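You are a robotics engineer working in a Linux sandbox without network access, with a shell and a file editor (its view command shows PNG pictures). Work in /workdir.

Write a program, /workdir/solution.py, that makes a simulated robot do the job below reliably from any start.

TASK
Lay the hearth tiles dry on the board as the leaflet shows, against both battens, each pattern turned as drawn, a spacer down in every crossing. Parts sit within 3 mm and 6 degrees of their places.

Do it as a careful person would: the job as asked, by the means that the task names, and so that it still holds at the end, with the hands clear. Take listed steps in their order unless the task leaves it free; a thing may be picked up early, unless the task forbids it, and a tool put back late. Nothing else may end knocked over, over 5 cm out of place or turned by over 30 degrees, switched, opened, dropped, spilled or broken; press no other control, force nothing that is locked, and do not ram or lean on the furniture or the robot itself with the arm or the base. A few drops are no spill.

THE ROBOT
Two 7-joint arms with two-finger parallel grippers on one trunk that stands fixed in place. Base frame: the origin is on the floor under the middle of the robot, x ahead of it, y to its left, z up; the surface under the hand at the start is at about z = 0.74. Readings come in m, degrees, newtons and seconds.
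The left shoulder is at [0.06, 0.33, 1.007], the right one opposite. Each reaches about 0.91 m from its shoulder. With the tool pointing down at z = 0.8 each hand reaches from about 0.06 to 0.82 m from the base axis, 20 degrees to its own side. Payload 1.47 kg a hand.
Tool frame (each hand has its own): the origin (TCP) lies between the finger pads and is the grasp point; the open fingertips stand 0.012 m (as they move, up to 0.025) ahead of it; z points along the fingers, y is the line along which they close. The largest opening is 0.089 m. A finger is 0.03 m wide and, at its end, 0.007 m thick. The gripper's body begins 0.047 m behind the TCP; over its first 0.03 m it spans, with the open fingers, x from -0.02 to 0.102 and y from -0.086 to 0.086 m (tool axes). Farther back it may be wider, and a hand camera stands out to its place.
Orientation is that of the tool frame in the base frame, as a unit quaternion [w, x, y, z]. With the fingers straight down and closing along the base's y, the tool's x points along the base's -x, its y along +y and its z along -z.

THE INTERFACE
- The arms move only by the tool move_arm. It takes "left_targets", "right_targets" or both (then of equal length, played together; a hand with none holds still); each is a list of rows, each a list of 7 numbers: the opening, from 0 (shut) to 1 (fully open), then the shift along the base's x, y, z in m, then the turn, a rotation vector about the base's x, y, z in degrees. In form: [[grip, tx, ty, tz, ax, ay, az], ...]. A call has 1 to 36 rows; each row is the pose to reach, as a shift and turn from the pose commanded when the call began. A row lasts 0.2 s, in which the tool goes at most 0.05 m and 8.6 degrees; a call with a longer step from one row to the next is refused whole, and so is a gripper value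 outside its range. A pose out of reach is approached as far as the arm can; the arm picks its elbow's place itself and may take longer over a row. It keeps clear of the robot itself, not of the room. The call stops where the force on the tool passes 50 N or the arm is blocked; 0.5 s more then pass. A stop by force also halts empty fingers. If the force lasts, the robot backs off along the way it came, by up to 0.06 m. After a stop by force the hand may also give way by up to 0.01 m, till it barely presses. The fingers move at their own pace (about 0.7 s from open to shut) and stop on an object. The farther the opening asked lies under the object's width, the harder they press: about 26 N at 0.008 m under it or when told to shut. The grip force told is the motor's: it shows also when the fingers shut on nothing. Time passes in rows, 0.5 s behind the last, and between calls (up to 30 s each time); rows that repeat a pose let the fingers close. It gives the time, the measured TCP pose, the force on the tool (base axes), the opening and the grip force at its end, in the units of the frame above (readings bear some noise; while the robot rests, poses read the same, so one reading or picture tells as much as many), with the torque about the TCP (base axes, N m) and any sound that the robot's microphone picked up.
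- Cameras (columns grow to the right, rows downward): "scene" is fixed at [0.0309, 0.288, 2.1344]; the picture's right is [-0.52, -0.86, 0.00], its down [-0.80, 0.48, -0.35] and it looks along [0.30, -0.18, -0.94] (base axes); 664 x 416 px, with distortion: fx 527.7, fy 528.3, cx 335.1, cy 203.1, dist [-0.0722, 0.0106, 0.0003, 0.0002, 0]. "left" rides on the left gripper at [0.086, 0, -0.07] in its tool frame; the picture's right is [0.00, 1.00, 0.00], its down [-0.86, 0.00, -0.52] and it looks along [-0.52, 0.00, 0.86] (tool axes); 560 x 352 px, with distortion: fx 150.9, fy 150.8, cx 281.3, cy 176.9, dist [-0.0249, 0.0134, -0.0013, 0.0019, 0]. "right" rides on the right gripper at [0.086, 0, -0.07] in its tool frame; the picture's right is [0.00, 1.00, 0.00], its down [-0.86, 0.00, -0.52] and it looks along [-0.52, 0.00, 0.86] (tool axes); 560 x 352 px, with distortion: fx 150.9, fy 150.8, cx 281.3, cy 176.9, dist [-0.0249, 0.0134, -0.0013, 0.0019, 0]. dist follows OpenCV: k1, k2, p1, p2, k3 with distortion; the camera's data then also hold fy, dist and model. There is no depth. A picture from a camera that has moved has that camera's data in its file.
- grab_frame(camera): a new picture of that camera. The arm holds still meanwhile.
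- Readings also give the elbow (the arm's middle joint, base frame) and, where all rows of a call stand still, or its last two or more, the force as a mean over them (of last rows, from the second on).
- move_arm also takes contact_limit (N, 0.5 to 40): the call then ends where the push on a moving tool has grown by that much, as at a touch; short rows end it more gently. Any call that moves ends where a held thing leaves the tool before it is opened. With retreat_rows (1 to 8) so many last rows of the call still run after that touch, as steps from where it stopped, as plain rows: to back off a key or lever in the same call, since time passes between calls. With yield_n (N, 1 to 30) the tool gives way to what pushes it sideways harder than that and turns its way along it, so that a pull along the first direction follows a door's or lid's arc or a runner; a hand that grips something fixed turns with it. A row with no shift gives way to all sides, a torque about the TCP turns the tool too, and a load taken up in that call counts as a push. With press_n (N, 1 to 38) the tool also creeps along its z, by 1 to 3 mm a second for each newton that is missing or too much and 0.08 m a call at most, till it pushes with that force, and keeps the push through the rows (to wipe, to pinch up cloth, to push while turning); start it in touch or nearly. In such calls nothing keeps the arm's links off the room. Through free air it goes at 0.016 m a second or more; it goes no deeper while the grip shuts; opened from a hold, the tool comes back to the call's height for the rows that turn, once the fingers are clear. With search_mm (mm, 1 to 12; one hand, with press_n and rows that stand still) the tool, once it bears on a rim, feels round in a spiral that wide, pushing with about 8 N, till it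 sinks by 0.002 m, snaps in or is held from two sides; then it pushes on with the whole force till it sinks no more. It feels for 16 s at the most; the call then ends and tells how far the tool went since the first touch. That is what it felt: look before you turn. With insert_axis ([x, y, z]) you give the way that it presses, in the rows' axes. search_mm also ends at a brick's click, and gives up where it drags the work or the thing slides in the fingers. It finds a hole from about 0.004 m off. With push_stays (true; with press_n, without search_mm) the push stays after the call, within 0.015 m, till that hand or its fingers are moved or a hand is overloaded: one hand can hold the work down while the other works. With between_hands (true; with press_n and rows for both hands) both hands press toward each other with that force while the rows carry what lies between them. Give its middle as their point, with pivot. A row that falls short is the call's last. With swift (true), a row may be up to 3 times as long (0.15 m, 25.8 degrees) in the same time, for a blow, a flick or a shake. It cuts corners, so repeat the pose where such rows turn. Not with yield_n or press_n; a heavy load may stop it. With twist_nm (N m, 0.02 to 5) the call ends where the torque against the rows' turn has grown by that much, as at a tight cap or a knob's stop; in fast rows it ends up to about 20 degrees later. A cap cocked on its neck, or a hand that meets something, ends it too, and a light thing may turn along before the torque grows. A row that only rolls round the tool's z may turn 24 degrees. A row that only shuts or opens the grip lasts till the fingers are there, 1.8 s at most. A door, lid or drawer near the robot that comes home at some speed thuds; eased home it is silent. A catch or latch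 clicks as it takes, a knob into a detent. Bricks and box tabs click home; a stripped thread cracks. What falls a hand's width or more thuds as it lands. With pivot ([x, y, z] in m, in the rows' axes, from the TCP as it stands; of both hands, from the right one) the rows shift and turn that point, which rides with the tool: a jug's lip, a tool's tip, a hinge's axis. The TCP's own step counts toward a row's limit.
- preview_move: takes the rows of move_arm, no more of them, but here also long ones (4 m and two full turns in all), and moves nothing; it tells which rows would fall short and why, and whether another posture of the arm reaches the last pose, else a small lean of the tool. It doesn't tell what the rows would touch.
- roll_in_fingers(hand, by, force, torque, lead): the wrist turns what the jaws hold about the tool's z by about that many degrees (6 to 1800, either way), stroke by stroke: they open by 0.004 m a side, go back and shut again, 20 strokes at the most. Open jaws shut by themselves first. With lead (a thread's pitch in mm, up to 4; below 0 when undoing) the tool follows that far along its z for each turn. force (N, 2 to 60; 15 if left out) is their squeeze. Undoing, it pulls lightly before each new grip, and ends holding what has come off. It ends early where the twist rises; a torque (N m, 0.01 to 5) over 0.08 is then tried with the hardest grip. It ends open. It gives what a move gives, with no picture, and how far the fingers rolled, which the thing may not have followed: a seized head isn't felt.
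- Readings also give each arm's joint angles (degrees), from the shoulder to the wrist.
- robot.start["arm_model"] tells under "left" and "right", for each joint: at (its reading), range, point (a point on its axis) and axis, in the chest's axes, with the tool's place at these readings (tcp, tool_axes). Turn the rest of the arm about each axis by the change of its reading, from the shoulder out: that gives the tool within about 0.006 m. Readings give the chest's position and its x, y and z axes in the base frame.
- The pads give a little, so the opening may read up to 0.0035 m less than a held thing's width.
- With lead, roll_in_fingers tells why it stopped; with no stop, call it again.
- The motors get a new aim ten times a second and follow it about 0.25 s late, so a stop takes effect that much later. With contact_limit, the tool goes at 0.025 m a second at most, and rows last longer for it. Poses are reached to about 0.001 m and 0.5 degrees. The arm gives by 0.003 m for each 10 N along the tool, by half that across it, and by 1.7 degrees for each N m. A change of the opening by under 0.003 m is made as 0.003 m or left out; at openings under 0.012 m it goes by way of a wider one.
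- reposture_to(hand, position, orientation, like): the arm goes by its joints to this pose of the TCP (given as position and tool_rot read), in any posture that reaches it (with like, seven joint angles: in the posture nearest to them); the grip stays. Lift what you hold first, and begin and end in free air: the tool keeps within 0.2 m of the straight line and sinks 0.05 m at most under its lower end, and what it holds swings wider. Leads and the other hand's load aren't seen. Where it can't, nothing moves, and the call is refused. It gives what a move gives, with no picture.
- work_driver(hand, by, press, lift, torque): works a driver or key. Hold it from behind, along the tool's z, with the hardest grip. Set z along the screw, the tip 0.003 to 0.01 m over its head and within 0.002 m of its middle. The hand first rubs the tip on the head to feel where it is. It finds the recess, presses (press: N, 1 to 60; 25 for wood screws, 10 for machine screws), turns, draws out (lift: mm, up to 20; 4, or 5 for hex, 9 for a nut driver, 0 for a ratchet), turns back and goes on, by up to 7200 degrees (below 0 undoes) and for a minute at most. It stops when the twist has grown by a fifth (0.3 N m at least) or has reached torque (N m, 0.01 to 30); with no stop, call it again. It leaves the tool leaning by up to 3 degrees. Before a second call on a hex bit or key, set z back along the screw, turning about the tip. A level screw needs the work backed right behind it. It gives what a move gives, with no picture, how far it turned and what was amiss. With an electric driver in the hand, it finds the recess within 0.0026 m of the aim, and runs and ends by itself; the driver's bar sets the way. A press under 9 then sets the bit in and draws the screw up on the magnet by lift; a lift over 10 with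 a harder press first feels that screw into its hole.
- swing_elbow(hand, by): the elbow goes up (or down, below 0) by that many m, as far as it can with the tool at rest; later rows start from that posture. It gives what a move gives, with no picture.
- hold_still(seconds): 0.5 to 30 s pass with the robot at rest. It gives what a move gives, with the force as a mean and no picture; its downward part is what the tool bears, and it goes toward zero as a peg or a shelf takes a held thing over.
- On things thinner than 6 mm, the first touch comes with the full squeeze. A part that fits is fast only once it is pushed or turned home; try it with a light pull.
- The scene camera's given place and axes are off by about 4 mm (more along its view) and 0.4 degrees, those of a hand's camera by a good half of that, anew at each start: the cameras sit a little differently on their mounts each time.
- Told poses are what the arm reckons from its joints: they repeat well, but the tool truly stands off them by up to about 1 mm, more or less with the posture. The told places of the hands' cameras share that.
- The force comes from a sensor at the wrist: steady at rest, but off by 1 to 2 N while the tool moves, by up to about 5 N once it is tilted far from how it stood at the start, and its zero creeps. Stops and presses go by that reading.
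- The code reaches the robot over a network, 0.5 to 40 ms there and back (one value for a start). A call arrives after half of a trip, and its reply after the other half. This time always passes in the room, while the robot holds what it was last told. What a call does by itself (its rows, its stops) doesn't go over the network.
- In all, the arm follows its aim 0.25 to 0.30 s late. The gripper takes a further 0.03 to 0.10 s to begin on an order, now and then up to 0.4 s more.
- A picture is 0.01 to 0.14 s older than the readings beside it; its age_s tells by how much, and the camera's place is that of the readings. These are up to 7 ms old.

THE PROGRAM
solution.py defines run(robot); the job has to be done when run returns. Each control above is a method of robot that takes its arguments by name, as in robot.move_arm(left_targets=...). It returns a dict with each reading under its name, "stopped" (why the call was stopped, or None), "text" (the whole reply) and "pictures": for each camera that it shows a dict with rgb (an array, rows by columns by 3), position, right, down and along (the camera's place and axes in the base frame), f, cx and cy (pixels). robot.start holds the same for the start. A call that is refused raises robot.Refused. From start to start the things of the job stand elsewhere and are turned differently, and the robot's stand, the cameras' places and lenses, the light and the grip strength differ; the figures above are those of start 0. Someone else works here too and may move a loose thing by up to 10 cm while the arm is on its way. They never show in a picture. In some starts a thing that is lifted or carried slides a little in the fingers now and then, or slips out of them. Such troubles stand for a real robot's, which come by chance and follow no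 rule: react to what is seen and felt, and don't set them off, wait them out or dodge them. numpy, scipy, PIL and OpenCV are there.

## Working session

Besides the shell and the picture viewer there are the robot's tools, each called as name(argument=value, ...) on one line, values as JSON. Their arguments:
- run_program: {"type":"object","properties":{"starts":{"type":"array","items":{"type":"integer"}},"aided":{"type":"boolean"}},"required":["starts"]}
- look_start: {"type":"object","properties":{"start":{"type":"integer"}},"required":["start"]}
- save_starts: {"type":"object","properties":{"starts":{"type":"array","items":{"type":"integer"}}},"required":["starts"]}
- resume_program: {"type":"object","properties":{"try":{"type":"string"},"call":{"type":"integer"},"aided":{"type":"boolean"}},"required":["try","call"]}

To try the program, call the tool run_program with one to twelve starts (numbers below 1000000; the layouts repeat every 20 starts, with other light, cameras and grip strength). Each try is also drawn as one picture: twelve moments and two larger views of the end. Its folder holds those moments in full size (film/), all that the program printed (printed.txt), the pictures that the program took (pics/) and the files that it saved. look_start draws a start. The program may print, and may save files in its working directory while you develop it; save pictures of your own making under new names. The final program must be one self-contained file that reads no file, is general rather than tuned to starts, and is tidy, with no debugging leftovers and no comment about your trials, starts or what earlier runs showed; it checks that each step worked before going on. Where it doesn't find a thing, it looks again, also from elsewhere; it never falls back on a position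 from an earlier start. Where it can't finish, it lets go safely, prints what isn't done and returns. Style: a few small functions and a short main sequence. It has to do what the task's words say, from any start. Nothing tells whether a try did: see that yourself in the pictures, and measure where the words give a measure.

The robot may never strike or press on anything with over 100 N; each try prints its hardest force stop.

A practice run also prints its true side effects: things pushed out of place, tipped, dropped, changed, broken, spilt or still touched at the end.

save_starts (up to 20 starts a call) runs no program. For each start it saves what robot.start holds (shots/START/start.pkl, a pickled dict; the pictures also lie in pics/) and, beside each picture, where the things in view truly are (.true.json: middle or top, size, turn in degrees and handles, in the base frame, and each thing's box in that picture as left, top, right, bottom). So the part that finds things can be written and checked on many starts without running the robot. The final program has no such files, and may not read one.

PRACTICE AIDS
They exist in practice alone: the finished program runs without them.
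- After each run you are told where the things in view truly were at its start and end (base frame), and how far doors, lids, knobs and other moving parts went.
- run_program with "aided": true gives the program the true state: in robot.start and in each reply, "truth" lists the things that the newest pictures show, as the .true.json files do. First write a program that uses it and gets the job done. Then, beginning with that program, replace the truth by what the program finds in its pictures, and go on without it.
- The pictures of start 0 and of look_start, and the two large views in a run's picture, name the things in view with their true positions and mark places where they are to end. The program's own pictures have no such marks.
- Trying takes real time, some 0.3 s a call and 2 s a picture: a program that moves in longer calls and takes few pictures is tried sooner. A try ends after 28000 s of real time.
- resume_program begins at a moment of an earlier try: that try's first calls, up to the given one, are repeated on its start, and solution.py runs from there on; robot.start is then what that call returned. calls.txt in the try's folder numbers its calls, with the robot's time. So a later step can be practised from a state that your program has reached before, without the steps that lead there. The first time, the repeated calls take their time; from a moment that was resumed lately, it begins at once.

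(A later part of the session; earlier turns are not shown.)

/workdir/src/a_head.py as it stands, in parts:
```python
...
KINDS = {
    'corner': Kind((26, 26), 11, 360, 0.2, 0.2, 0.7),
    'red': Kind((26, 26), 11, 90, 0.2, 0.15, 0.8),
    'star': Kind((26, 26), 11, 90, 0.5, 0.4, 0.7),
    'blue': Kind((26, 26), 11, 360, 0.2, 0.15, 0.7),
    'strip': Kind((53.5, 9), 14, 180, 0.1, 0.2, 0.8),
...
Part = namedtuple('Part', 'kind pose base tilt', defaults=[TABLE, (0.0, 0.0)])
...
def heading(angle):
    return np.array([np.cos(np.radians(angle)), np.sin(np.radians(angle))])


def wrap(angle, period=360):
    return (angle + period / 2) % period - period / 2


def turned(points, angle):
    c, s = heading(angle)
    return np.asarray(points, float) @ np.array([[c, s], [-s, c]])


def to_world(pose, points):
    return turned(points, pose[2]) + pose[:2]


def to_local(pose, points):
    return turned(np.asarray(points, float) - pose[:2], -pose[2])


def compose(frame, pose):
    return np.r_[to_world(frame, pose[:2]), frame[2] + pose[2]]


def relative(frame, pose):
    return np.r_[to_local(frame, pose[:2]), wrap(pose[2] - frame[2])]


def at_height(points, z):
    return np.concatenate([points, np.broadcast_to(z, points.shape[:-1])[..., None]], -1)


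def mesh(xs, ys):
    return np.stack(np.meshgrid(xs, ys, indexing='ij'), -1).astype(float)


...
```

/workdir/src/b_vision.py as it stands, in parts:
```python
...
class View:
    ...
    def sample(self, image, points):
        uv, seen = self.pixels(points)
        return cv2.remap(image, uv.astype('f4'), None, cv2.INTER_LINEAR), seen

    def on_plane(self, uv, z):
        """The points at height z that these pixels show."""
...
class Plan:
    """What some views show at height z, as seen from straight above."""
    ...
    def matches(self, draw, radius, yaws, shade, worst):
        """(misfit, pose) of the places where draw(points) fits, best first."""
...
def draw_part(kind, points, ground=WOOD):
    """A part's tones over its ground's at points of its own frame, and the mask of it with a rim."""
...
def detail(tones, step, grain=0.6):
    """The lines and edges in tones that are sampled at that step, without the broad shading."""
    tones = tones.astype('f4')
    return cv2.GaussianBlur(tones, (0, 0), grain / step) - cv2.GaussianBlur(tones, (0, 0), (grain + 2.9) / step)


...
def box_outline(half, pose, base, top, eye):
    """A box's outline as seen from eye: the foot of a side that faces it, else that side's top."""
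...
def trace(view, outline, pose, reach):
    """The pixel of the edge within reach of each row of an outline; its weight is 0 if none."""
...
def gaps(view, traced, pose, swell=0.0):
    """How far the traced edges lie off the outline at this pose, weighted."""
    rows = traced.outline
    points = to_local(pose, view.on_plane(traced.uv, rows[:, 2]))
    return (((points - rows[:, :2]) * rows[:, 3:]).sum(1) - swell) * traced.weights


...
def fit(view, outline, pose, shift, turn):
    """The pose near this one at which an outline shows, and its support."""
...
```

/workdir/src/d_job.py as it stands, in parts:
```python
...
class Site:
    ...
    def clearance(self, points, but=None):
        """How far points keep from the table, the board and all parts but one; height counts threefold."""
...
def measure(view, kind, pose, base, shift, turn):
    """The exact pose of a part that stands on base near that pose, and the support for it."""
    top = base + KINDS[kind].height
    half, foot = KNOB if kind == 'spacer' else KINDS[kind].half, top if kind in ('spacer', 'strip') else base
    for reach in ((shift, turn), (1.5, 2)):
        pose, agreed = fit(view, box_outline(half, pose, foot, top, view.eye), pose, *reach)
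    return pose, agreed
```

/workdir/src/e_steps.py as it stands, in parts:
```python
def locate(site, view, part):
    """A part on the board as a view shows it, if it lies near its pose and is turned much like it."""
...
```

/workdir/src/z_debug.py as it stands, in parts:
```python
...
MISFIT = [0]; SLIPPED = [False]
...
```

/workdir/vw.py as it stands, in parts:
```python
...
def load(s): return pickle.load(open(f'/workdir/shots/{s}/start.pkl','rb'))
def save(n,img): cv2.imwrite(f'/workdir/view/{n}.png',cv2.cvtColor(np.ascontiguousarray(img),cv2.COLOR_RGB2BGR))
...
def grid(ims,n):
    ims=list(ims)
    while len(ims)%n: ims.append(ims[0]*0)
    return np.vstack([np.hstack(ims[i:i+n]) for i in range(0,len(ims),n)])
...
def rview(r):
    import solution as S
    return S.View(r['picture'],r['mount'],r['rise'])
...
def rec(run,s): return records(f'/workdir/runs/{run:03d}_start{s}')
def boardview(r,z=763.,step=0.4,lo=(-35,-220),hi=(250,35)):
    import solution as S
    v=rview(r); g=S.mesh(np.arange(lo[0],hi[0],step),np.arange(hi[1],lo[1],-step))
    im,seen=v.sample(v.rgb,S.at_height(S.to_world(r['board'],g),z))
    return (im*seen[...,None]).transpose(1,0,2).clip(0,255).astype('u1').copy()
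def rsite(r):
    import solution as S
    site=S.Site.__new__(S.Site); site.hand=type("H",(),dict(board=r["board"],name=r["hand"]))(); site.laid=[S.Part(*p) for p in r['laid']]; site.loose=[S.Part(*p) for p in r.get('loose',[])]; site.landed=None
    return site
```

```bash
cd /workdir && cat src/z_debug.py src/x_drop.py vw.py lg.sh; ls runs; nproc; free -g
```

```text
np.set_printoptions(precision=2, suppress=True, linewidth=200)
COUNT = [0]
def log(*a):
    print(f'[{COUNT[0]}]', *[f'{x:.2f}' if isinstance(x, (float, np.floating)) else x for x in a], file=open('log.txt', 'a'))
MISFIT = [0]; SLIPPED = [False]
def debug_survey(site, plan, tall):
    img = np.clip(128 + plan.tones[..., [0, 2, 1]] * [200, 110, -200], 0, 255).astype('u1')
    img[tall] //= 2
    img = np.ascontiguousarray(img)
    for part in site.loose:
        pts = (to_world(part.pose, np.array(KINDS[part.kind].half) * [[1, 1], [1, -1], [-1, -1], [-1, 1]]) - FIELD[0]) / plan.step
        cv2.polylines(img, [pts[:, ::-1].astype('i4')], True, (255, 255, 0))
    cv2.imwrite(f'survey{COUNT[0]}.png', img[::-1, ::-1, ::-1])
    log('survey', site.board, {k: sum(p.kind == k for p in site.loose) for k in KINDS})
def debug_end(site):
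    for y in (-50, 50):
        record(site, site.look(site.hand, to_world(site.board, BOARD_MIDDLE + (0, y)), site.board[2] + 90, 930), 'end', None, None, None)
def debug_view(hand, label):
    hand.view(); log('  pic', label)
RECORDS = []; LAST = [None]
def record(site, view, label, kind, pose, place):
    import pickle
    h = site.hand
    pic = {k: v for k, v in view.picture.items()}; pic['rgb'] = cv2.imencode('.png', pic['rgb'])[1]
    RECORDS.append(dict(call=COUNT[0], label=label, kind=kind, pose=None if pose is None else np.array(pose), place=None if place is None else np.array(place), board=site.board.copy(), mount=h.mount.copy(), rise=h.rise, hand=h.name,
        stance=h.stance, position=h.position.copy(), opening=h.opening, hands={k.name: (k.mount, k.rise, k.board) for k in site.hands}, vacant=list(site.vacant), picture=pic, truth=LAST[0], laid=[tuple(p) for p in site.laid], loose=[tuple(p) for p in site.loose]))
def true_near(spot):
    T = [t for t in LAST[0] or [] if 'board' not in t['name'] and np.linalg.norm(np.array(t['centre'][:2]) * 1000 - spot) < 60]
    return [(t['name'][:9], [round(1000 * c) for c in t['centre']], t['yaw'], t.get('tilt')) for t in T]
def true_error(site, kind, place):
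    T = LAST[0] or []
    B = [t for t in T if 'board' in t['name']]
    if not B: return ''
    mid = np.array(B[0]['centre'][:2]) * 1000
    E = [place[:2] - (turned(np.array(t['centre'][:2]) * 1000 - mid, -site.board[2]) + BOARD_MIDDLE) for t in T if t is not B[0]]
    e = min(E, key=np.linalg.norm, default=np.array([99, 99]))
    return f'true {e.round(1)}' if np.linalg.norm(e) < 20 else ''
def dump():
    import pickle
    for i in range(0, len(RECORDS), 80): pickle.dump(RECORDS[i:i + 80], open(f'records{i:04d}.pkl', 'wb'))
class Spy:
    def __init__(s, robot): s.r = robot; s.start = robot.start; s.Refused = robot.Refused
    def __getattr__(s, name):
        f = getattr(s.r, name)
        def g(**kw):
            COUNT[0] += 1
            r = f(**kw)
            if name == 'grab_frame': LAST[0] = r.get('truth')
            if r.get('stopped') and not kw.get('contact_limit'): log('STOP', r['stopped'][:110])
            if r.get('stopped') and 'changed by as much' not in str(r['stopped']) and kw.get('contact_limit'): log('STOP', r['stopped'])
            if r.get('stopped') and 'left the tool' in str(r['stopped']): SLIPPED[0] = True
            if 'sound' in r['text'] or 'heard' in r['text']: log('SOUND', [l for l in r['text'].split('\n') if 'sound' in l or 'heard' in l])
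            return r
        return g
_run = run
def run(robot):
    try:
        _run(Spy(robot))
    finally:
        dump()

DROPS = False

_carry = carry; RNG = np.random.default_rng(); DROPPED = set(); KINDS_TO_DROP = ('corner', 'red', 'star', 'blue', 'strip')
def carry(site, grip, goal):
    hand = site.hand
    if len(site.laid) in DROPPED or grip.kind not in KINDS_TO_DROP:
        return _carry(site, grip, goal)
    DROPPED.add(len(site.laid))
    start = hand.stance
    end = hand.path([goal], 40)[-1]
    rim = mesh(*(np.linspace(-h, h, 5) for h in KINDS[grip.kind].half)).reshape(-1, 2)
    hard = RNG.random() < 0.85
    for _ in range(12):
        mid = start + RNG.uniform(0.1, 1) * (end - start) + np.r_[RNG.uniform(-12, 12, 2), 0, 0, 0, 0]
        pts = to_world(np.r_[mid[:2], mid[3] - grip.quarter], rim)
        hs = [sum(site.clearance(np.array([[*p, z]]), None) <= 0 for z in (745, 756, 761)) for p in pts]
        if (np.ptp(hs) > 0) == hard and site.cost(hand, mid) < 20: break
    tallest = SEAT + 26 if any(part.kind == 'spacer' for part in site.laid) else TABLE + 26
    mid[2] = grip_stance(grip, Part(grip.kind, np.zeros(3), tallest + 8))[2]
    _carry(site, grip, mid)
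    hand.set_fingers(grip_width(grip.kind) + 10); hand.set_fingers(max(0, grip_width(grip.kind) - 10))
    if hand.holds:
        hand.set_fingers(grip_width(grip.kind) + 10)
    log('  DROPPED at', mid[:2], to_local(site.board, mid[:2]))
    hand.position = hand.position + np.r_[25 * (end - start)[:2] / np.linalg.norm((end - start)[:2]), 0]
    raise Trouble('dropped')
import pickle, cv2, numpy as np, sys
def load(s): return pickle.load(open(f'/workdir/shots/{s}/start.pkl','rb'))
def save(n,img): cv2.imwrite(f'/workdir/view/{n}.png',cv2.cvtColor(np.ascontiguousarray(img),cv2.COLOR_RGB2BGR))
import json
def truth(s):
    th={}
    for c in ['scene','left','right']:
        for t in json.load(open(f'/workdir/shots/{s}/pics/000_{c}.true.json'))['things']:
            th[(t['name'],tuple(t['centre']))]=t
    return list(th.values())
import glob, os
def runpics(d):
    out=[]
    for f in sorted(glob.glob(f'{d}/pics/*.png'),key=lambda f:int(os.path.basename(f).split('_')[0])):
        if os.path.basename(f).startswith('000'): continue
        p=json.load(open(f[:-4]+'.json')); p['rgb']=cv2.cvtColor(cv2.imread(f),cv2.COLOR_BGR2RGB); p['file']=f; p['cam']=f[:-4].split('_')[-1]
        for k in ('position','right','down','along','dist'): p[k]=np.array(p[k],float)
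        out.append(p)
    return out
def dataset(s):
    d=[x for x in sorted(glob.glob(f'/workdir/runs/*_start{s}')) if os.path.exists(x+'/log.json')][0]
    L=json.load(open(d+'/log.json')); P=runpics(d)
    for p,(h,l) in zip(P,L['log']): p['label']=l
    return P,L['truth']
def grid(ims,n):
    ims=list(ims)
    while len(ims)%n: ims.append(ims[0]*0)
    return np.vstack([np.hstack(ims[i:i+n]) for i in range(0,len(ims),n)])
def records(run):
    d=glob.glob(f'/workdir/runs/{run:03d}_*') if isinstance(run,int) else [run]
    R=[r for f in sorted(glob.glob(d[0]+'/records*.pkl')) for r in pickle.load(open(f,'rb'))]
    for r in R:
        if r['picture']['rgb'].ndim<3: r['picture']['rgb']=cv2.imdecode(r['picture']['rgb'],1)
    return R
def rview(r):
    import solution as S
    return S.View(r['picture'],r['mount'],r['rise'])
def up(im,k=2): return cv2.resize(im,None,fx=k,fy=k,interpolation=cv2.INTER_CUBIC)
def rec(run,s): return records(f'/workdir/runs/{run:03d}_start{s}')
def boardview(r,z=763.,step=0.4,lo=(-35,-220),hi=(250,35)):
    import solution as S
    v=rview(r); g=S.mesh(np.arange(lo[0],hi[0],step),np.arange(hi[1],lo[1],-step))
    im,seen=v.sample(v.rgb,S.at_height(S.to_world(r['board'],g),z))
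    return (im*seen[...,None]).transpose(1,0,2).clip(0,255).astype('u1').copy()
def rsite(r):
    import solution as S
    site=S.Site.__new__(S.Site); site.hand=type("H",(),dict(board=r["board"],name=r["hand"]))(); site.laid=[S.Part(*p) for p in r['laid']]; site.loose=[S.Part(*p) for p in r.get('loose',[])]; site.landed=None
    return site
for f in runs/$1_start*/log.txt; do echo "== $f"; grep -v "find_board\|choice\|crossing \[\|residuals\|insert 0 (0, 0) 9\|insert 0 (0, 0) 10" $f | grep -v "^\[[0-9]*\] \(corner\|red\|star\|blue\|spacer\|strip\) " | cut -c1-${2:-200}; cat $(dirname $f)/printed.txt; done
002_start10
003_start10
004_start10
005_start10
006_start1
007_start0
007_start16
008_start1
008_start10
008_start17
008_start19
008_start2
008_start3
008_start4
008_start5
008_start6
008_start7
008_start8
008_start9
009_start0
010_start0
011_start0
012_start0
013_start0
014_start1
015_start0
015_start2
015_start3
015_start4
016_start4
017_start4
018_start1
019_start0
020_start0
021_start0
022_start0
022_start1
023_start2
024_start10
024_start17
024_start4
025_start10
025_start4
026_start10
026_start4
027_start10
027_start8
2
               total        used        free      shared  buff/cache   available
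Mem:               3           0           3           0           0           3
Swap:              0           0           0
```

```bash
cd /workdir && grep -n "strip \[" -A14 runs/027_start10/log.txt | head -40 | cut -c1-220
cat > t14.py <<'E'
import vw, numpy as np, cv2, solution as S
R=vw.rec(27,10)
L=[r for r in R if r['label']=='landed' and r['kind']=='strip']
ims=[]
for r in L[:4]:
    v=vw.rview(r); print(r['call'],r['hand'],r['pose'],r['place'],r['stance'])
    w=S.compose(r['board'],r['pose'])
    p,a=S.measure(v,'strip',w,S.SLAB,(15,6),8); print(S.relative(r['board'],p),a)
    ims.append(vw.boardview(r,z=766.,step=0.4,lo=(-35,-220),hi=(160,-120)))
vw.save('x',np.vstack([vw.grid(ims,2), cv2.resize(L[2]['picture']['rgb'],(ims[0].shape[1]*2,int(352*ims[0].shape[1]*2/560)))]))
E
python t14.py
```

```text
96:[575] strip [  53.5 -171.8    0. ]
97-[578]   choice right 1.78 [ 402.53 -317.41  768.67 -177.04   -0.     -0.  ] 12.15
98-[595] TROUBLE the strip part is not where it was put down
99-[601]   lies [(0.57, [370.0, -98.0, 139.0], 747, [18.0, -16.0]), (0.57, [370.0, -96.0, 139.0], 747, [21.0, -18.0]), (0.58, [385.0, -109.0, 139.0], 747, [21.0, -19.0])] [('black and', [385, -106, 758], 94.0, 0), ('plai
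100-[607]   lies [(0.56, [372.0, -97.0, 139.0], 746, [23.0, -21.0]), (0.57, [369.0, -92.0, 139.0], 747, [29.0, -25.0]), (0.57, [385.0, -109.0, 139.0], 747, [23.0, -20.0])] [('black and', [385, -106, 758], 94.0, 0), ('bei
101-[607]   choice right 47.52 [ 362.29 -108.37  771.04  139.13   -0.6    30.7 ] -31.98
102:[612]   DRAG right strip [-38.64 -10.35] [-0.1  -0.12]
103-[619]   lies [(0.45, [345.0, -59.0, 87.0], 715, [-63.0, 8.0]), (0.56, [372.0, -92.0, 139.0], 748, [35.0, -30.0]), (0.56, [364.0, -109.0, 140.0], 757, [-22.0, 19.0])] [('black and', [385, -106, 758], 94.0, 0)]
104-[625]   lies [(0.56, [368.0, -93.0, 139.0], 748, [25.0, -21.0]), (0.57, [391.0, -122.0, 139.0], 749, [6.0, -6.0]), (0.57, [400.0, -121.0, 139.0], 748, [23.0, -20.0])] [('beige sta', [381, -51, 758], 94.0, 0)]
105-[631]   lies [(0.56, [367.0, -93.0, 139.0], 749, [23.0, -20.0]), (0.57, [367.0, -92.0, 139.0], 749, [25.0, -21.0]), (0.57, [386.0, -109.0, 139.0], 748, [23.0, -20.0])] [('black and', [385, -106, 758], 94.0, 0), ('bei
106-[631]   choice right 47.54 [ 357.95 -104.18  773.27  138.91    0.64   30.54] -27.40
107:[636]   DRAG right strip [-28.28 -28.28] [-0.13 -0.33]
108-[643]   lies [(0.55, [373.0, -91.0, 139.0], 749, [38.0, -33.0]), (0.56, [364.0, -107.0, 139.0], 754, [-14.0, 12.0]), (0.57, [363.0, -109.0, 140.0], 758, [-26.0, 23.0])] [('black and', [386, -106, 758], 94.0, 0)]
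109-[649]   lies [(0.56, [368.0, -92.0, 139.0], 748, [26.0, -21.0]), (0.56, [368.0, -92.0, 139.0], 748, [25.0, -21.0]), (0.57, [399.0, -124.0, 139.0], 748, [16.0, -15.0])] [('black and', [386, -106, 758], 94.0, 0), ('bei
110-[649]   choice right 48.49 [ 357.46 -104.13  771.95  138.82    0.81   33.29] -27.91
111-[651] TROUBLE the fingers met something beside the strip part
112-[651]   UNFOLD right [129.0, -28.9, -90.4, 171.1, 36.4, -30.8, 33.6]
113-[661]   lies [(0.57, [369.0, -96.0, 139.0], 748, [13.0, -12.0]), (0.57, [396.0, -118.0, 139.0], 748, [15.0, -13.0]), (0.58, [387.0, -107.0, 139.0], 748, [23.0, -20.0])] [('black and', [387, -104, 758], 95.0, 0), ('be
114-[661]   choice right 45.13 [ 362.72 -102.27  775.31  -40.77    0.52  -18.19] -19.18
115:[666]   DRAG right strip [-28.28 -28.28] [-0.04 -0.1 ]
116-[673]   lies [(0.58, [390.0, -127.0, 139.0], 756, [-16.0, 13.0]), (0.58, [404.0, -123.0, 140.0], 749, [22.0, -20.0]), (0.59, [368.0, -99.0, 139.0], 750, [9.0, -6.0])] [('black and', [387, -104, 758], 95.0, 0)]
117-[679]   lies [(0.56, [372.0, -95.0, 140.0], 747, [22.0, -20.0]), (0.57, [387.0, -108.0, 140.0], 747, [21.0, -19.0]), (0.57, [405.0, -120.0, 141.0], 749, [26.0, -27.0])] [('black and', [387, -104, 758], 95.0, 0), ('pl
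118-[685]   lies [(0.57, [372.0, -90.0, 140.0], 747, [31.0, -27.0]), (0.57, [397.0, -122.0, 140.0], 747, [10.0, -10.0]), (0.57, [387.0, -110.0, 139.0], 746, [19.0, -15.0])] [('black and', [387, -104, 758], 95.0, 0), ('be
119-[685]   choice right 51.36 [ 360.14 -104.8   768.35  -40.5    -0.01  -41.18] -34.21
120-[688]   PRESSED [-4.7, -2.5, 12.2] None [362.  -96.2 789.9]
121-[688] TROUBLE the right hand did not get through
122-[695]   lies [(0.57, [395.0, -124.0, 140.0], 749, [1.0, -1.0]), (0.57, [402.0, -123.0, 140.0], 748, [15.0, -17.0]), (0.58, [405.0, -123.0, 141.0], 748, [19.0, -19.0])] [('black and', [387, -104, 758], 95.0, 0), ('bei
123-[701]   lies [(0.58, [391.0, -126.0, 140.0], 753, [-13.0, 11.0]), (0.58, [369.0, -92.0, 139.0], 747, [24.0, -20.0]), (0.58, [403.0, -119.0, 140.0], 747, [26.0, -24.0])] [('black and', [387, -104, 758], 95.0, 0), ('pl
124-[701]   choice right 44.19 [ 396.53 -120.    780.46  139.56    0.31  -17.32] -22.43
125:[706]   DRAG right strip [-20.   -34.64] [0.04 0.06]
126-[713]   lies [(0.56, [395.0, -116.0, 139.0], 748, [38.0, -32.0]), (0.56, [391.0, -138.0, 139.0], 755, [-20.0, 16.0]), (0.57, [360.0, -113.0, 141.0], 760, [-30.0, 28.0])] [('black and', [386, -112, 758], 95.0, 0)]
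127-[719]   lies [(0.56, [369.0, -98.0, 139.0], 748, [29.0, -23.0]), (0.57, [389.0, -117.0, 139.0], 747, [24.0, -20.0]), (0.57, [403.0, -128.0, 141.0], 750, [25.0, -26.0])] [('black and', [386, -112, 758], 95.0, 0), ('pl
128-[719]   choice right 50.20 [ 358.4  -111.7   770.51  -40.9    -1.42  -37.26] -29.76
129-[722]   PRESSED [-4.3, -3.1, 11.7] None [ 359.6 -103.8  789.4]
130-[722] TROUBLE the right hand did not get through
131-[729]   lies [(0.54, [372.0, -97.0, 139.0], 748, [32.0, -28.0]), (0.55, [419.0, -161.0, 16.0], 754, [12.0, 2.0]), (0.55, [390.0, -118.0, 139.0], 748, [22.0, -19.0])] [('black and', [387, -111, 758], 95.0, 0), ('beige
132-[729]   choice right 51.83 [ 359.24 -111.91  768.93  -40.69    0.05  -42.21] -33.05
133:[734]   DRAG right strip [-38.64 -10.35] [ 0.12 -0.15]
134-[741]   lies [(0.58, [374.0, -131.0, 95.0], 749, [2.0, -22.0]), (0.62, [406.0, -129.0, 140.0], 747, [19.0, -13.0]), (0.63, [372.0, -145.0, 96.0], 737, [16.0, -1.0])] [('black and', [389, -110, 758], 95.0, 0)]
135-[747]   lies [(0.57, [373.0, -131.0, 95.0], 749, [1.0, -9.0]), (0.61, [406.0, -128.0, 140.0], 749, [18.0, -19.0]), (0.62, [366.0, -108.0, 140.0], 754, [-13.0, 12.0])] [('black and', [389, -110, 758], 95.0, 0)]
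589 right [  61.5 -187.8    0. ] [  58.93 -188.26   -0.1 ] [420.42 -95.55 819.94  94.55  -0.02  -0.03]
[  58.93 -188.26   -0.1 ] 0.8055555555555556
595 right [  53.5  -188.26    0.  ] None [ 358.39 -159.33  820.06 -175.47    0.04   -0.03]
[  53.06 -188.15   -0.88] 0.5Traceback (most recent call last):
  File "/workdir/t14.py", line 10, in <module>
    vw.save('x',np.vstack([vw.grid(ims,2), cv2.resize(L[2]['picture']['rgb'],(ims[0].shape[1]*2,int(352*ims[0].shape[1]*2/560)))]))
                                                      ~^^^
IndexError: list index out of range
```

View /workdir/view/x.png

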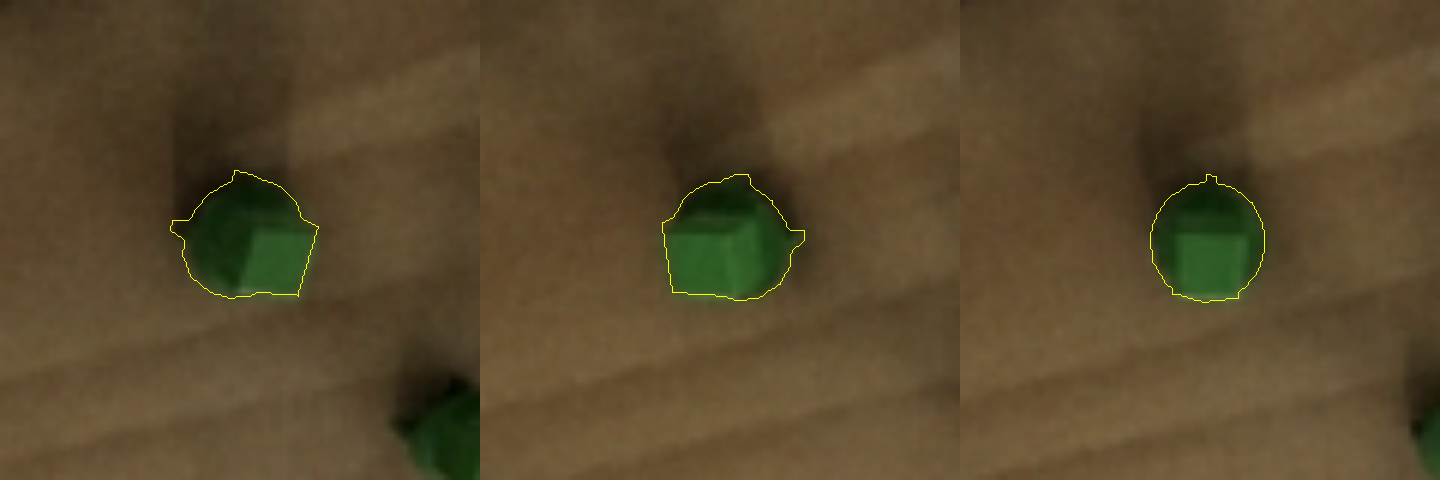

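```bash
cd /workdir && cat > t14.py <<'E'
import vw, numpy as np, cv2, solution as S
R=vw.rec(27,10)
L=[r for r in R if r['label']=='landed' and r['kind']=='strip']
ims=[]
for r in L[:2]:
    v=vw.rview(r)
    w=S.compose(r['board'],r['pose'])
    p,a=S.measure(v,'strip',w,S.SLAB,(15,6),8)
    im=vw.boardview(r,z=766.,step=0.3,lo=(-35,-220),hi=(160,-120))
    o=S.box_outline(S.KINDS['strip'].half,p,766,766,v.eye); t=S.trace(v,o,p,2.4)
    q=S.to_local(r['board'],v.on_plane(t.uv,o[:,2]))
    g=S.gaps(v,t,p)
    im=np.clip(im*1.8,0,255).astype('u1')
    for (x,y),w_,gg in zip(q,t.weights,g): cv2.circle(im,(int((x+35)/.3),int((-120-y)/.3)),2,(0,255,0) if w_>0 and abs(gg)<.5 else (255,0,0) if w_>0 else (0,0,255),-1)
    ims.append(im)
vw.save('x',vw.grid(ims,2))
E
python t14.py
```

```text
(no output)
```

View /workdir/view/x.png

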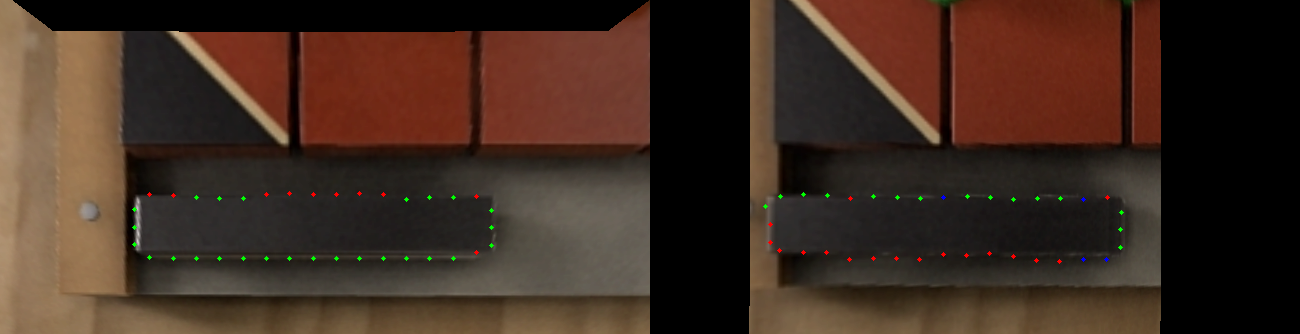

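```bash
cd /workdir && cat > t15.py <<'E'
import vw, numpy as np, glob, collections, pickle
for d in sorted(glob.glob('runs/0[12]*')):
    if not glob.glob(d+'/records*.pkl'): continue
    try: R=[r for f in sorted(glob.glob(d+'/records*.pkl')) for r in pickle.load(open(f,'rb'))]
    except Exception as e: print(d,e); continue
    c=collections.Counter(r['kind'] for r in R if r['label']=='stray')
    if c: print(d,dict(c),list(R[0].keys())[-6:], R[0].get('truth') is not None)
E
python t15.py; grep -n "gauge" runs/027_start10/log.txt runs/027_start8/log.txt; grep -n "" runs/027_start10/calls.txt | sed -n '1,3p;575,580p' | cut -c1-160; grep -n "^\[[0-9]*\] \(corner\|red\|star\|blue\|spacer\|strip\) " runs/027_start8/log.txt | cut -d: -f2 | tr '\n' ';'
```

```text
runs/024_start17 {'red': 9, 'corner': 3, 'spacer': 3} ['position', 'opening', 'picture', 'truth', 'laid', 'loose'] True
runs/027_start10 {'strip': 105} ['hands', 'vacant', 'picture', 'truth', 'laid', 'loose'] True
runs/027_start8 {'blue': 3, 'corner': 3} ['hands', 'vacant', 'picture', 'truth', 'laid', 'loose'] True
runs/027_start10/log.txt:5:[35] gauge left 0.40 [ 0.64  0.09  0.43  0.13 -0.22  0.16] 1.00
runs/027_start10/log.txt:8:[61] gauge right 0.50 [-0.55  0.62  4.33 -0.08  0.29 -0.02] 0.00
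runs/027_start10/log.txt:14:[100] gauge right 0.50 [-1.74  0.46  3.84 -0.13  0.03  0.06] 0.58
runs/027_start8/log.txt:5:[35] gauge left -0.40 [-0.72  1.33  0.37 -0.06 -0.44  0.09] 0.88
runs/027_start8/log.txt:8:[61] gauge right -0.80 [ 1.21 -0.76  4.86 -0.03 -0.08  0.23] 1.00
1:1 2.0 s reposture_to
2:2 4.4 s reposture_to
3:3 6.9 s move_arm
575:575 1132.0 s move_arm
576:576 1133.0 s move_arm
577:577 1135.4 s move_arm
578:578 1135.4 s grab_frame
579:579 1137.7 s move_arm
580:580 1140.8 s move_arm
[79] corner [ 26. -26.   0.];[105] red [ 81.3 -26.    0. ];[131] red [136.6 -26.    0. ];[165] corner [191.9 -26.  -90. ];[192] star [ 26.  -81.3   0. ];[218] blue [ 81.3 -81.3   0. ];[256] blue [136.6 -81.3 180. ];[283] star [191.9 -81.3   0. ];[309] spacer [ 53.65 -53.65   0.  ];[341] spacer [108.95 -53.65   0.  ];[361] spacer [164.25 -53.65   0.  ];[382] corner [  26.  -136.6   90. ];[422] red [  81.3 -136.6    0. ];[449] red [ 136.6 -136.6    0. ];[485] corner [ 191.9 -136.6  180. ];[521] spacer [  53.65 -108.95    0.  ];[541] spacer [ 108.95 -108.95    0.  ];[562] spacer [ 164.25 -108.95    0.  ];[581] strip [  53.5 -171.8    0. ];[607] strip [ 162.  -171.8    0. ];
```

```bash
cd /workdir && grep -n residuals runs/027_start10/log.txt; cat > t16.py <<'E'
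import vw, numpy as np, cv2, solution as S
R=vw.rec(27,10)
G=[r for r in R if r['label']=='gauge']
ims=[]
for k in range(1,3):
    g=G[9*k:9*k+9]
    views=[vw.rview(r) for r in g]
    for r,v in zip(g,views):
        pose=S.compose(r['pose'],(26,0,0))
        p,a=S.fit(v,S.ROSETTE,pose,3,0)
        print(r['call'],r['pose'],p,round(a,2))
        grid=S.mesh(np.arange(-45,45,.55),np.arange(-45,45,.55))
        im,seen=v.sample(v.rgb,S.at_height(grid+g[0]['pose'][:2],751.))
        ims.append(np.clip(im*1.6,0,255).astype('u1'))
vw.save('x',vw.grid(ims,9))
E
python t16.py
```

```text
4:[35]   residuals [0.13, 0.23, 0.11, 0.13, 0.16, 0.13, 0.09, 0.16, 0.07]
7:[61]   residuals [0.15, 0.56, 0.34, 0.15, 0.14, 0.12, 0.86, 36.09, 33.78]
13:[100]   residuals [0.35, 0.44, 0.07, 0.21, 0.12, 0.11, 0.15, 0.08, 0.11]
45 [ 477.  -224.5    0. ] [ 502.69 -225.16   -0.  ] 1.0
47 [ 475.5 -226.     0. ] [ 502.4  -226.44   -0.  ] 1.0
49 [ 480.  -224.5    0. ] [ 506.57 -225.23    0.  ] 1.0
51 [ 480. -226.    0.] [ 506.38 -226.48   -0.  ] 1.0
53 [ 478.5 -227.5    0. ] [ 505.29 -227.32   -0.  ] 1.0
55 [ 480. -229.    0.] [ 506.47 -228.89   -0.  ] 1.0
57 [ 477. -232.    0.] [ 503.81 -231.97    0.  ] 1.0
59 [ 501. -277.    0.] [ 526.96 -278.04   -0.  ] 1.0
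61 [ 499.5 -277.     0. ] [ 525.73 -277.25    0.  ] 1.0
82 [ 501. -274.    0.] [ 527.65 -273.46    0.  ] 1.0
84 [ 501.  -272.5    0. ] [ 527.65 -273.15   -0.  ] 1.0
88 [ 505.5 -274.     0. ] [ 531.71 -274.07    0.  ] 1.0
90 [ 504.  -275.5    0. ] [ 530.78 -274.79    0.  ] 1.0
92 [ 502.5 -275.5    0. ] [ 529.33 -275.55    0.  ] 1.0
94 [ 504. -277.    0.] [ 530.11 -277.41   -0.  ] 1.0
96 [ 501. -280.    0.] [ 527.52 -279.72   -0.  ] 1.0
98 [ 499.5 -277.     0. ] [ 526.33 -276.58    0.  ] 1.0
100 [ 499.5 -277.     0. ] [ 525.36 -276.13    0.  ] 1.0
```

View /workdir/view/x.png

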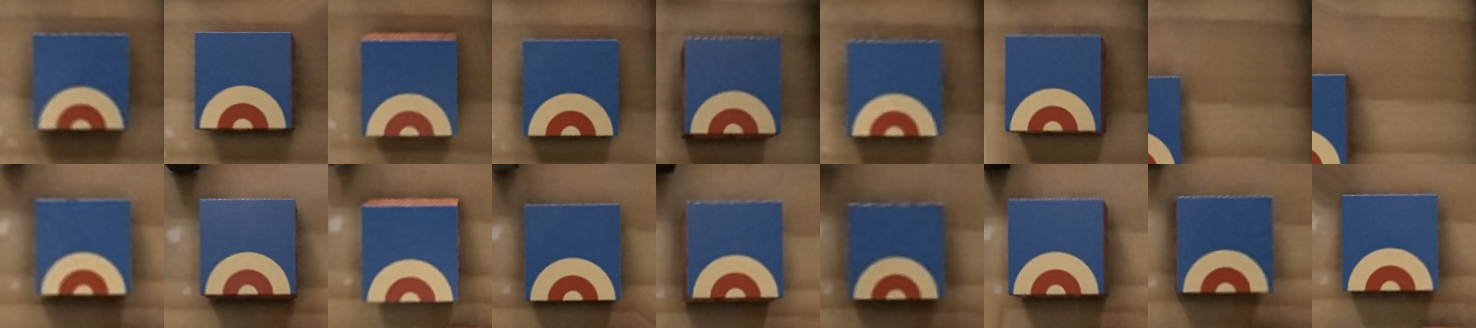

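```bash
cd /workdir && grep -n "LAID\|CHECK" runs/027_start10/log.txt | cut -c1-100 | head -24; cat > t17.py <<'E'
import vw, numpy as np, cv2, solution as S
R=vw.rec(27,10)
L=[r for r in R if r['label']=='landed' and r['kind']=='corner' and abs(r['pose'][1]+136)<20 and r['pose'][0]<60]
ims=[]
for r in L:
    print(r['call'],r['pose'],r['place'],S.wrap(r['stance'][3]-r['board'][2]))
    im=vw.boardview(r,z=763.,step=0.3,lo=(-20,-190),hi=(80,-90))
    im=np.clip(im*1.8,0,255).astype('u1')
    q=S.to_world(r['place'],np.array([[1,1],[1,-1],[-1,-1],[-1,1]])*26.)
    for x,y in q: cv2.circle(im,(int((x+20)/.3),int((-90-y)/.3)),2,(0,255,0),-1)
    ims.append(im)
vw.save('x',vw.grid(ims[2:],4))
for run,s in ((27,10),(27,8),(24,4),(24,10),(26,4),(26,10)):
  out=[]
  for r in vw.rec(run,s):
    if r['label']=='landed' and (r['kind']=='strip' or r['pose'][1]<-120 and r['kind']!='spacer'):
        v=vw.rview(r); pose=r['pose'] if r['kind']=='strip' else np.array([61.5 if r['pose'][0]<110 else 170,-187.8,0])
        p,a=S.measure(v,'strip',S.compose(r['board'],pose),S.SLAB,(15,6),8)
        t,seen=v.sample(v.tones,S.at_height(S.to_world(p,S.mesh(np.linspace(-50,50,40),np.linspace(-6,6,5))),766.))
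        if seen.mean()>.8: out.append((r['kind'][:2],round(float(a),2),*np.percentile(t[seen][:,2],(50,90)).round(2).tolist()))
  print(run,s,'S',[o[1:] for o in out if o[0]=='st']); N=np.array([o[1:] for o in out if o[0]!='st']); 
  if len(N): print('  none: max',N.max(0),'min',N.min(0))
E
python t17.py
```

```text
20:[143]   LAID [-0.81 -0.42] 0.00 0.33 true [-0.3 -0.1]
23:[168]   LAID [-0.86 -0.37] 0.00 0.54 true [-0.   0.6]
26:[196]   LAID [-0.17  0.18] 0.00 0.54 true [-1.   0.2]
30:[224]   LAID [-1.26  0.88] 0.00 0.32 true [-0.8  0.8]
32:[231]   LAID [-1.05  1.06] 0.00 0.32 true [-0.8  0.8]
36:[259]   LAID [ 0.24 -1.01] 0.00 0.22 true [-0.6  0.2]
39:[284]   LAID [ 0.33 -1.01] 0.00 0.23 true [-0.5 -0.4]
42:[312]   LAID [ 0.33 -1.06] 0.00 0.23 true [-0.4  0.1]
46:[339]   LAID [-0.86 -1.01] 0.00 0.19 true [-1.3 -0.2]
65:[425]   LAID [-1.86  1.53] 0.00 0.34 true [-1.  -0.2]
67:[432]   LAID [-2.24  1.76] 0.00 0.34 true [-0.  -0.3]
69:[439]   LAID [-1.53  0.7 ] 0.00 0.34 true [-0.1 -0.2]
72:[464]   LAID [-0.26 -0.96] 1.20 0.53 true [-0.  -0.6]
76:[489]   LAID [-0.17 -0.32] 0.00 0.47 true [-0.9 -0.1]
80:[519]   LAID [ 0.38 -0.41] 0.00 0.30 true [-0.7  0.4]
413 [  34.  -152.6   90. ] [  34.43 -152.23   90.  ] 90.03484268065097
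419 [  26.   -152.23   90.  ] [  26.38 -152.47   90.  ] -179.95063690610542
425 [  26.38 -136.6    90.  ] [  27.86 -138.13   90.  ] 134.89950936034467
432 [  27.86 -138.13   90.  ] [  28.24 -138.36   90.  ] 135.02605858740833
439 [  28.24 -138.36   90.  ] [  27.53 -137.3    90.  ] 135.0521407829135
27 10 S [(0.81, -0.94, -0.73), (0.5, -1.12, -0.84)]
  none: max [0.56 0.02 0.06] min [ 0.4  -0.19 -0.14]
27 8 S [(0.83, -0.67, -0.63), (0.89, -0.82, -0.75), (0.72, -0.7, -0.62), (0.83, -0.64, -0.54), (0.83, -0.79, -0.71), (0.78, -0.82, -0.72), (0.72, -0.77, -0.71), (0.64, -0.73, -0.66)]
  none: max [0.72 0.26 0.31] min [ 0.5  -0.12 -0.04]
24 4 S [(0.78, -0.69, -0.55), (0.86, -0.84, -0.75), (0.81, -0.92, -0.76), (0.92, -0.7, -0.54), (0.97, -0.69, -0.54), (0.86, -0.69, -0.54), (0.86, -0.87, -0.77), (0.78, -0.89, -0.74), (0.81, -0.69, -0.53), (0.89, -0.83, -0.75), (0.69, -0.76, -0.72), (0.89, -0.69, -0.56), (0.92, -0.87, -0.77), (0.83, -0.91, -0.76), (0.94, -0.68, -0.54), (0.86, -0.85, -0.77), (0.69, -0.76, -0.71), (0.92, -0.68, -0.53), (0.89, -0.86, -0.77), (0.78, -0.9, -0.76), (0.75, -0.69, -0.52), (0.86, -0.85, -0.76), (0.72, -0.78, -0.73), (0.81, -0.69, -0.56), (0.83, -0.84, -0.76), (0.75, -0.9, -0.76), (0.89, -0.69, -0.54), (0.89, -0.85, -0.77), (0.75, -0.76, -0.72), (0.75, -0.69, -0.53), (0.81, -0.7, -0.53), (0.83, -0.86, -0.78), (0.75, -0.9, -0.76), (0.89, -0.69, -0.53), (0.86, -0.84, -0.75), (0.72, -0.77, -0.72), (0.89, -0.69, -0.54), (0.78, -0.85, -0.76), (0.67, -0.76, -0.71), (0.67, -0.69, -0.53), (0.97, -0.87, -0.77), (0.75, -0.77, -0.73)]
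  none: max [0.64 0.06 0.12] min [ 0.37 -0.1  -0.03]
24 10 S [(0.86, -0.92, -0.74), (0.47, -1.03, -0.67), (0.81, -1.11, -0.74), (0.83, -0.9, -0.75), (0.69, -0.33, -0.24), (0.72, -1.14, -0.84), (0.89, -0.93, -0.8), (0.83, -1.15, -1.0), (0.89, -1.11, -0.9), (0.78, -0.95, -0.82), (0.81, -1.19, -1.05), (0.75, -1.17, -0.95), (0.69, -1.17, -0.85), (0.75, -1.19, -0.97)]
  none: max [ 0.83 -0.03  0.02] min [ 0.5  -0.34 -0.27]
26 4 S []
26 10 S []
```

View /workdir/view/x.png

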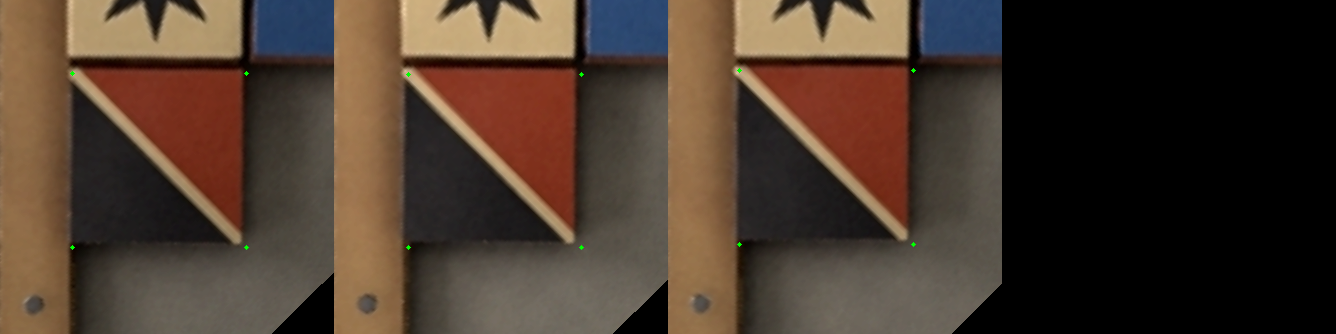

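```bash
cd /workdir && cat > t18.py <<'E'
import vw, numpy as np, cv2, solution as S, sys, pickle
D=[]
for run,s in ((27,10),(27,8),(24,4),(24,17),(26,4),(26,10)):
  for r in vw.rec(run,s):
    if r['label']=='landed' and r['kind'] not in('strip','spacer') and r['truth'] and r['call']<(595 if (run,s)==(27,10) else 9999):
        T=r['truth']; B=[t for t in T if 'board' in t['name']]
        if not B: continue
        mid=np.array(B[0]['centre'][:2])*1000
        P=[S.turned(np.array(t['centre'][:2])*1000-mid,-r['board'][2])+S.BOARD_MIDDLE for t in T if t is not B[0]]
        p=min(P,key=lambda p:np.linalg.norm(p-r['pose'][:2]))
        if np.linalg.norm(p-r['pose'][:2])<8: D.append((r,p,run*100+s))
print(len(D))
def loc(site,view,part,ground,scale):
    world=S.compose(site.board,part.pose)
    plan=S.Plan([view],world[:2]-50,world[:2]+50,763,0.6)
    joints=[side for side in range(0,360,90) if site.clearance(S.at_height(S.to_world(world,[S.heading(side)*43]),S.SLAB+3))<4]
    def draw(points):
        tones,mask=S.draw_part(part.kind,points,ground)
        for side in joints: tones[points@S.heading(side)>26]=np.subtract(S.SHADOW,ground)
        return S.detail(tones,.6),mask
    plan.tones=S.detail(plan.tones,.6)
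    m=plan.matches(draw,45,world[2]+np.array([-1.2,0,1.2]),scale,0.9)
    m=[x for x in m if np.linalg.norm(x[1][:2]-world[:2])<12]
    return (S.relative(site.board,m[0][1])[:2],m[0][0]) if m else (np.array([99,99]),1)
V=[(g,sc) for g in (0.17,-0.3,-0.6) for sc in (0.7,0.4)]
E=[]
for r,p,_ in D:
    site=vw.rsite(r); site.laid=[q for q in site.laid if np.linalg.norm(q.pose[:2]-r['pose'][:2])>20]; v=vw.rview(r)
    E.append([np.r_[a-p,b] for g,sc in V for a,b in [loc(site,v,S.Part(r['kind'],r['pose'],752.),(-.15,-.2,g),sc)]])
E=np.array(E); K=np.array([d[0]['kind'] for d in D]); N=np.array([d[2] for d in D])
for n in set(N): E[N==n,:,:2]-=np.median(E[N==n,:,:2],(0,1))
for i,v in enumerate(V):
    n=np.linalg.norm(E[:,i,:2],axis=1)
    print(v,' | '.join(f'{k} rms {np.sqrt((n[K==k]**2).mean()):.2f} max {n[K==k].max():.1f} mis {E[K==k,i,2].max():.2f}' for k in ('corner','red','star','blue')))
E
time python t18.py
```

```text
161
(0.17, 0.7) corner rms 0.98 max 3.6 mis 0.42 | red rms 0.75 max 2.1 mis 0.69 | star rms 0.73 max 1.6 mis 0.28 | blue rms 0.68 max 1.4 mis 0.44
(0.17, 0.4) corner rms 0.98 max 3.1 mis 0.51 | red rms 0.99 max 2.4 mis 0.81 | star rms 0.72 max 1.6 mis 0.42 | blue rms 0.65 max 1.2 mis 0.48
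(-0.3, 0.7) corner rms 0.82 max 2.7 mis 0.42 | red rms 0.76 max 2.1 mis 0.69 | star rms 0.71 max 1.4 mis 0.28 | blue rms 0.68 max 1.4 mis 0.44
(-0.3, 0.4) corner rms 0.99 max 3.1 mis 0.51 | red rms 1.01 max 2.4 mis 0.81 | star rms 0.71 max 1.4 mis 0.42 | blue rms 0.65 max 1.2 mis 0.48
(-0.6, 0.7) corner rms 0.73 max 1.5 mis 0.42 | red rms 0.77 max 2.1 mis 0.69 | star rms 0.73 max 1.4 mis 0.28 | blue rms 0.65 max 1.2 mis 0.44
(-0.6, 0.4) corner rms 0.92 max 2.5 mis 0.51 | red rms 0.99 max 2.4 mis 0.81 | star rms 0.70 max 1.4 mis 0.42 | blue rms 0.65 max 1.2 mis 0.48
real	1m11.146s
user	1m10.747s
sys	0m0.253s
```

```bash
cd /workdir && sed -i 's/^V=.*/V=[(-0.6,0.7),(-0.6,1.0),(-0.8,0.7),(-0.5,0.85)]/' t18.py && python t18.py; cat > t19.py <<'E'
import vw, numpy as np, cv2, solution as S
G0=S.GREY
for run,s in ((27,10),(27,8),(24,4),(24,17)):
  out=[]
  for r in vw.rec(run,s):
    if r['label']=='landed' and r['kind']=='spacer':
        o=[]
        for g in (0.17,-0.55):
            S.GREY=(-.15,-.2,g); p=S.locate(vw.rsite(r),vw.rview(r),S.Part('spacer',r['pose'],S.SEAT)); o+=[*( (p.pose-r['pose'])[:2] if p else (9,9)),S.MISFIT[0]]
        out.append(o)
  if out: print(run,s,len(out),np.abs(out).max(0), np.sqrt(np.square(out).mean(0)))
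E
python t19.py
```

```text
161
(-0.6, 0.7) corner rms 0.71 max 1.4 mis 0.42 | red rms 0.77 max 1.9 mis 0.69 | star rms 0.72 max 1.5 mis 0.28 | blue rms 0.65 max 1.2 mis 0.44
(-0.6, 1.0) corner rms 0.76 max 1.8 mis 0.36 | red rms 0.69 max 1.9 mis 0.60 | star rms 0.72 max 1.5 mis 0.24 | blue rms 0.61 max 1.2 mis 0.41
(-0.8, 0.7) corner rms 0.75 max 1.5 mis 0.42 | red rms 0.75 max 1.9 mis 0.69 | star rms 0.70 max 1.5 mis 0.28 | blue rms 0.64 max 1.2 mis 0.44
(-0.5, 0.85) corner rms 0.77 max 1.8 mis 0.38 | red rms 0.74 max 1.9 mis 0.64 | star rms 0.72 max 1.5 mis 0.26 | blue rms 0.64 max 1.3 mis 0.43
27 10 6 [0.77 1.06 0.55 0.72 1.66 0.5 ] [0.51 0.68 0.55 0.49 0.94 0.48]
27 8 12 [2.2  1.   0.55 1.6  1.   0.48] [0.9  0.52 0.48 0.83 0.57 0.42]
24 4 6 [0.92 1.07 0.54 0.92 1.07 0.47] [0.59 0.67 0.52 0.58 0.84 0.46]
24 17 6 [1.41 1.61 0.54 1.07 1.01 0.48] [0.74 0.78 0.52 0.57 0.61 0.46]
```

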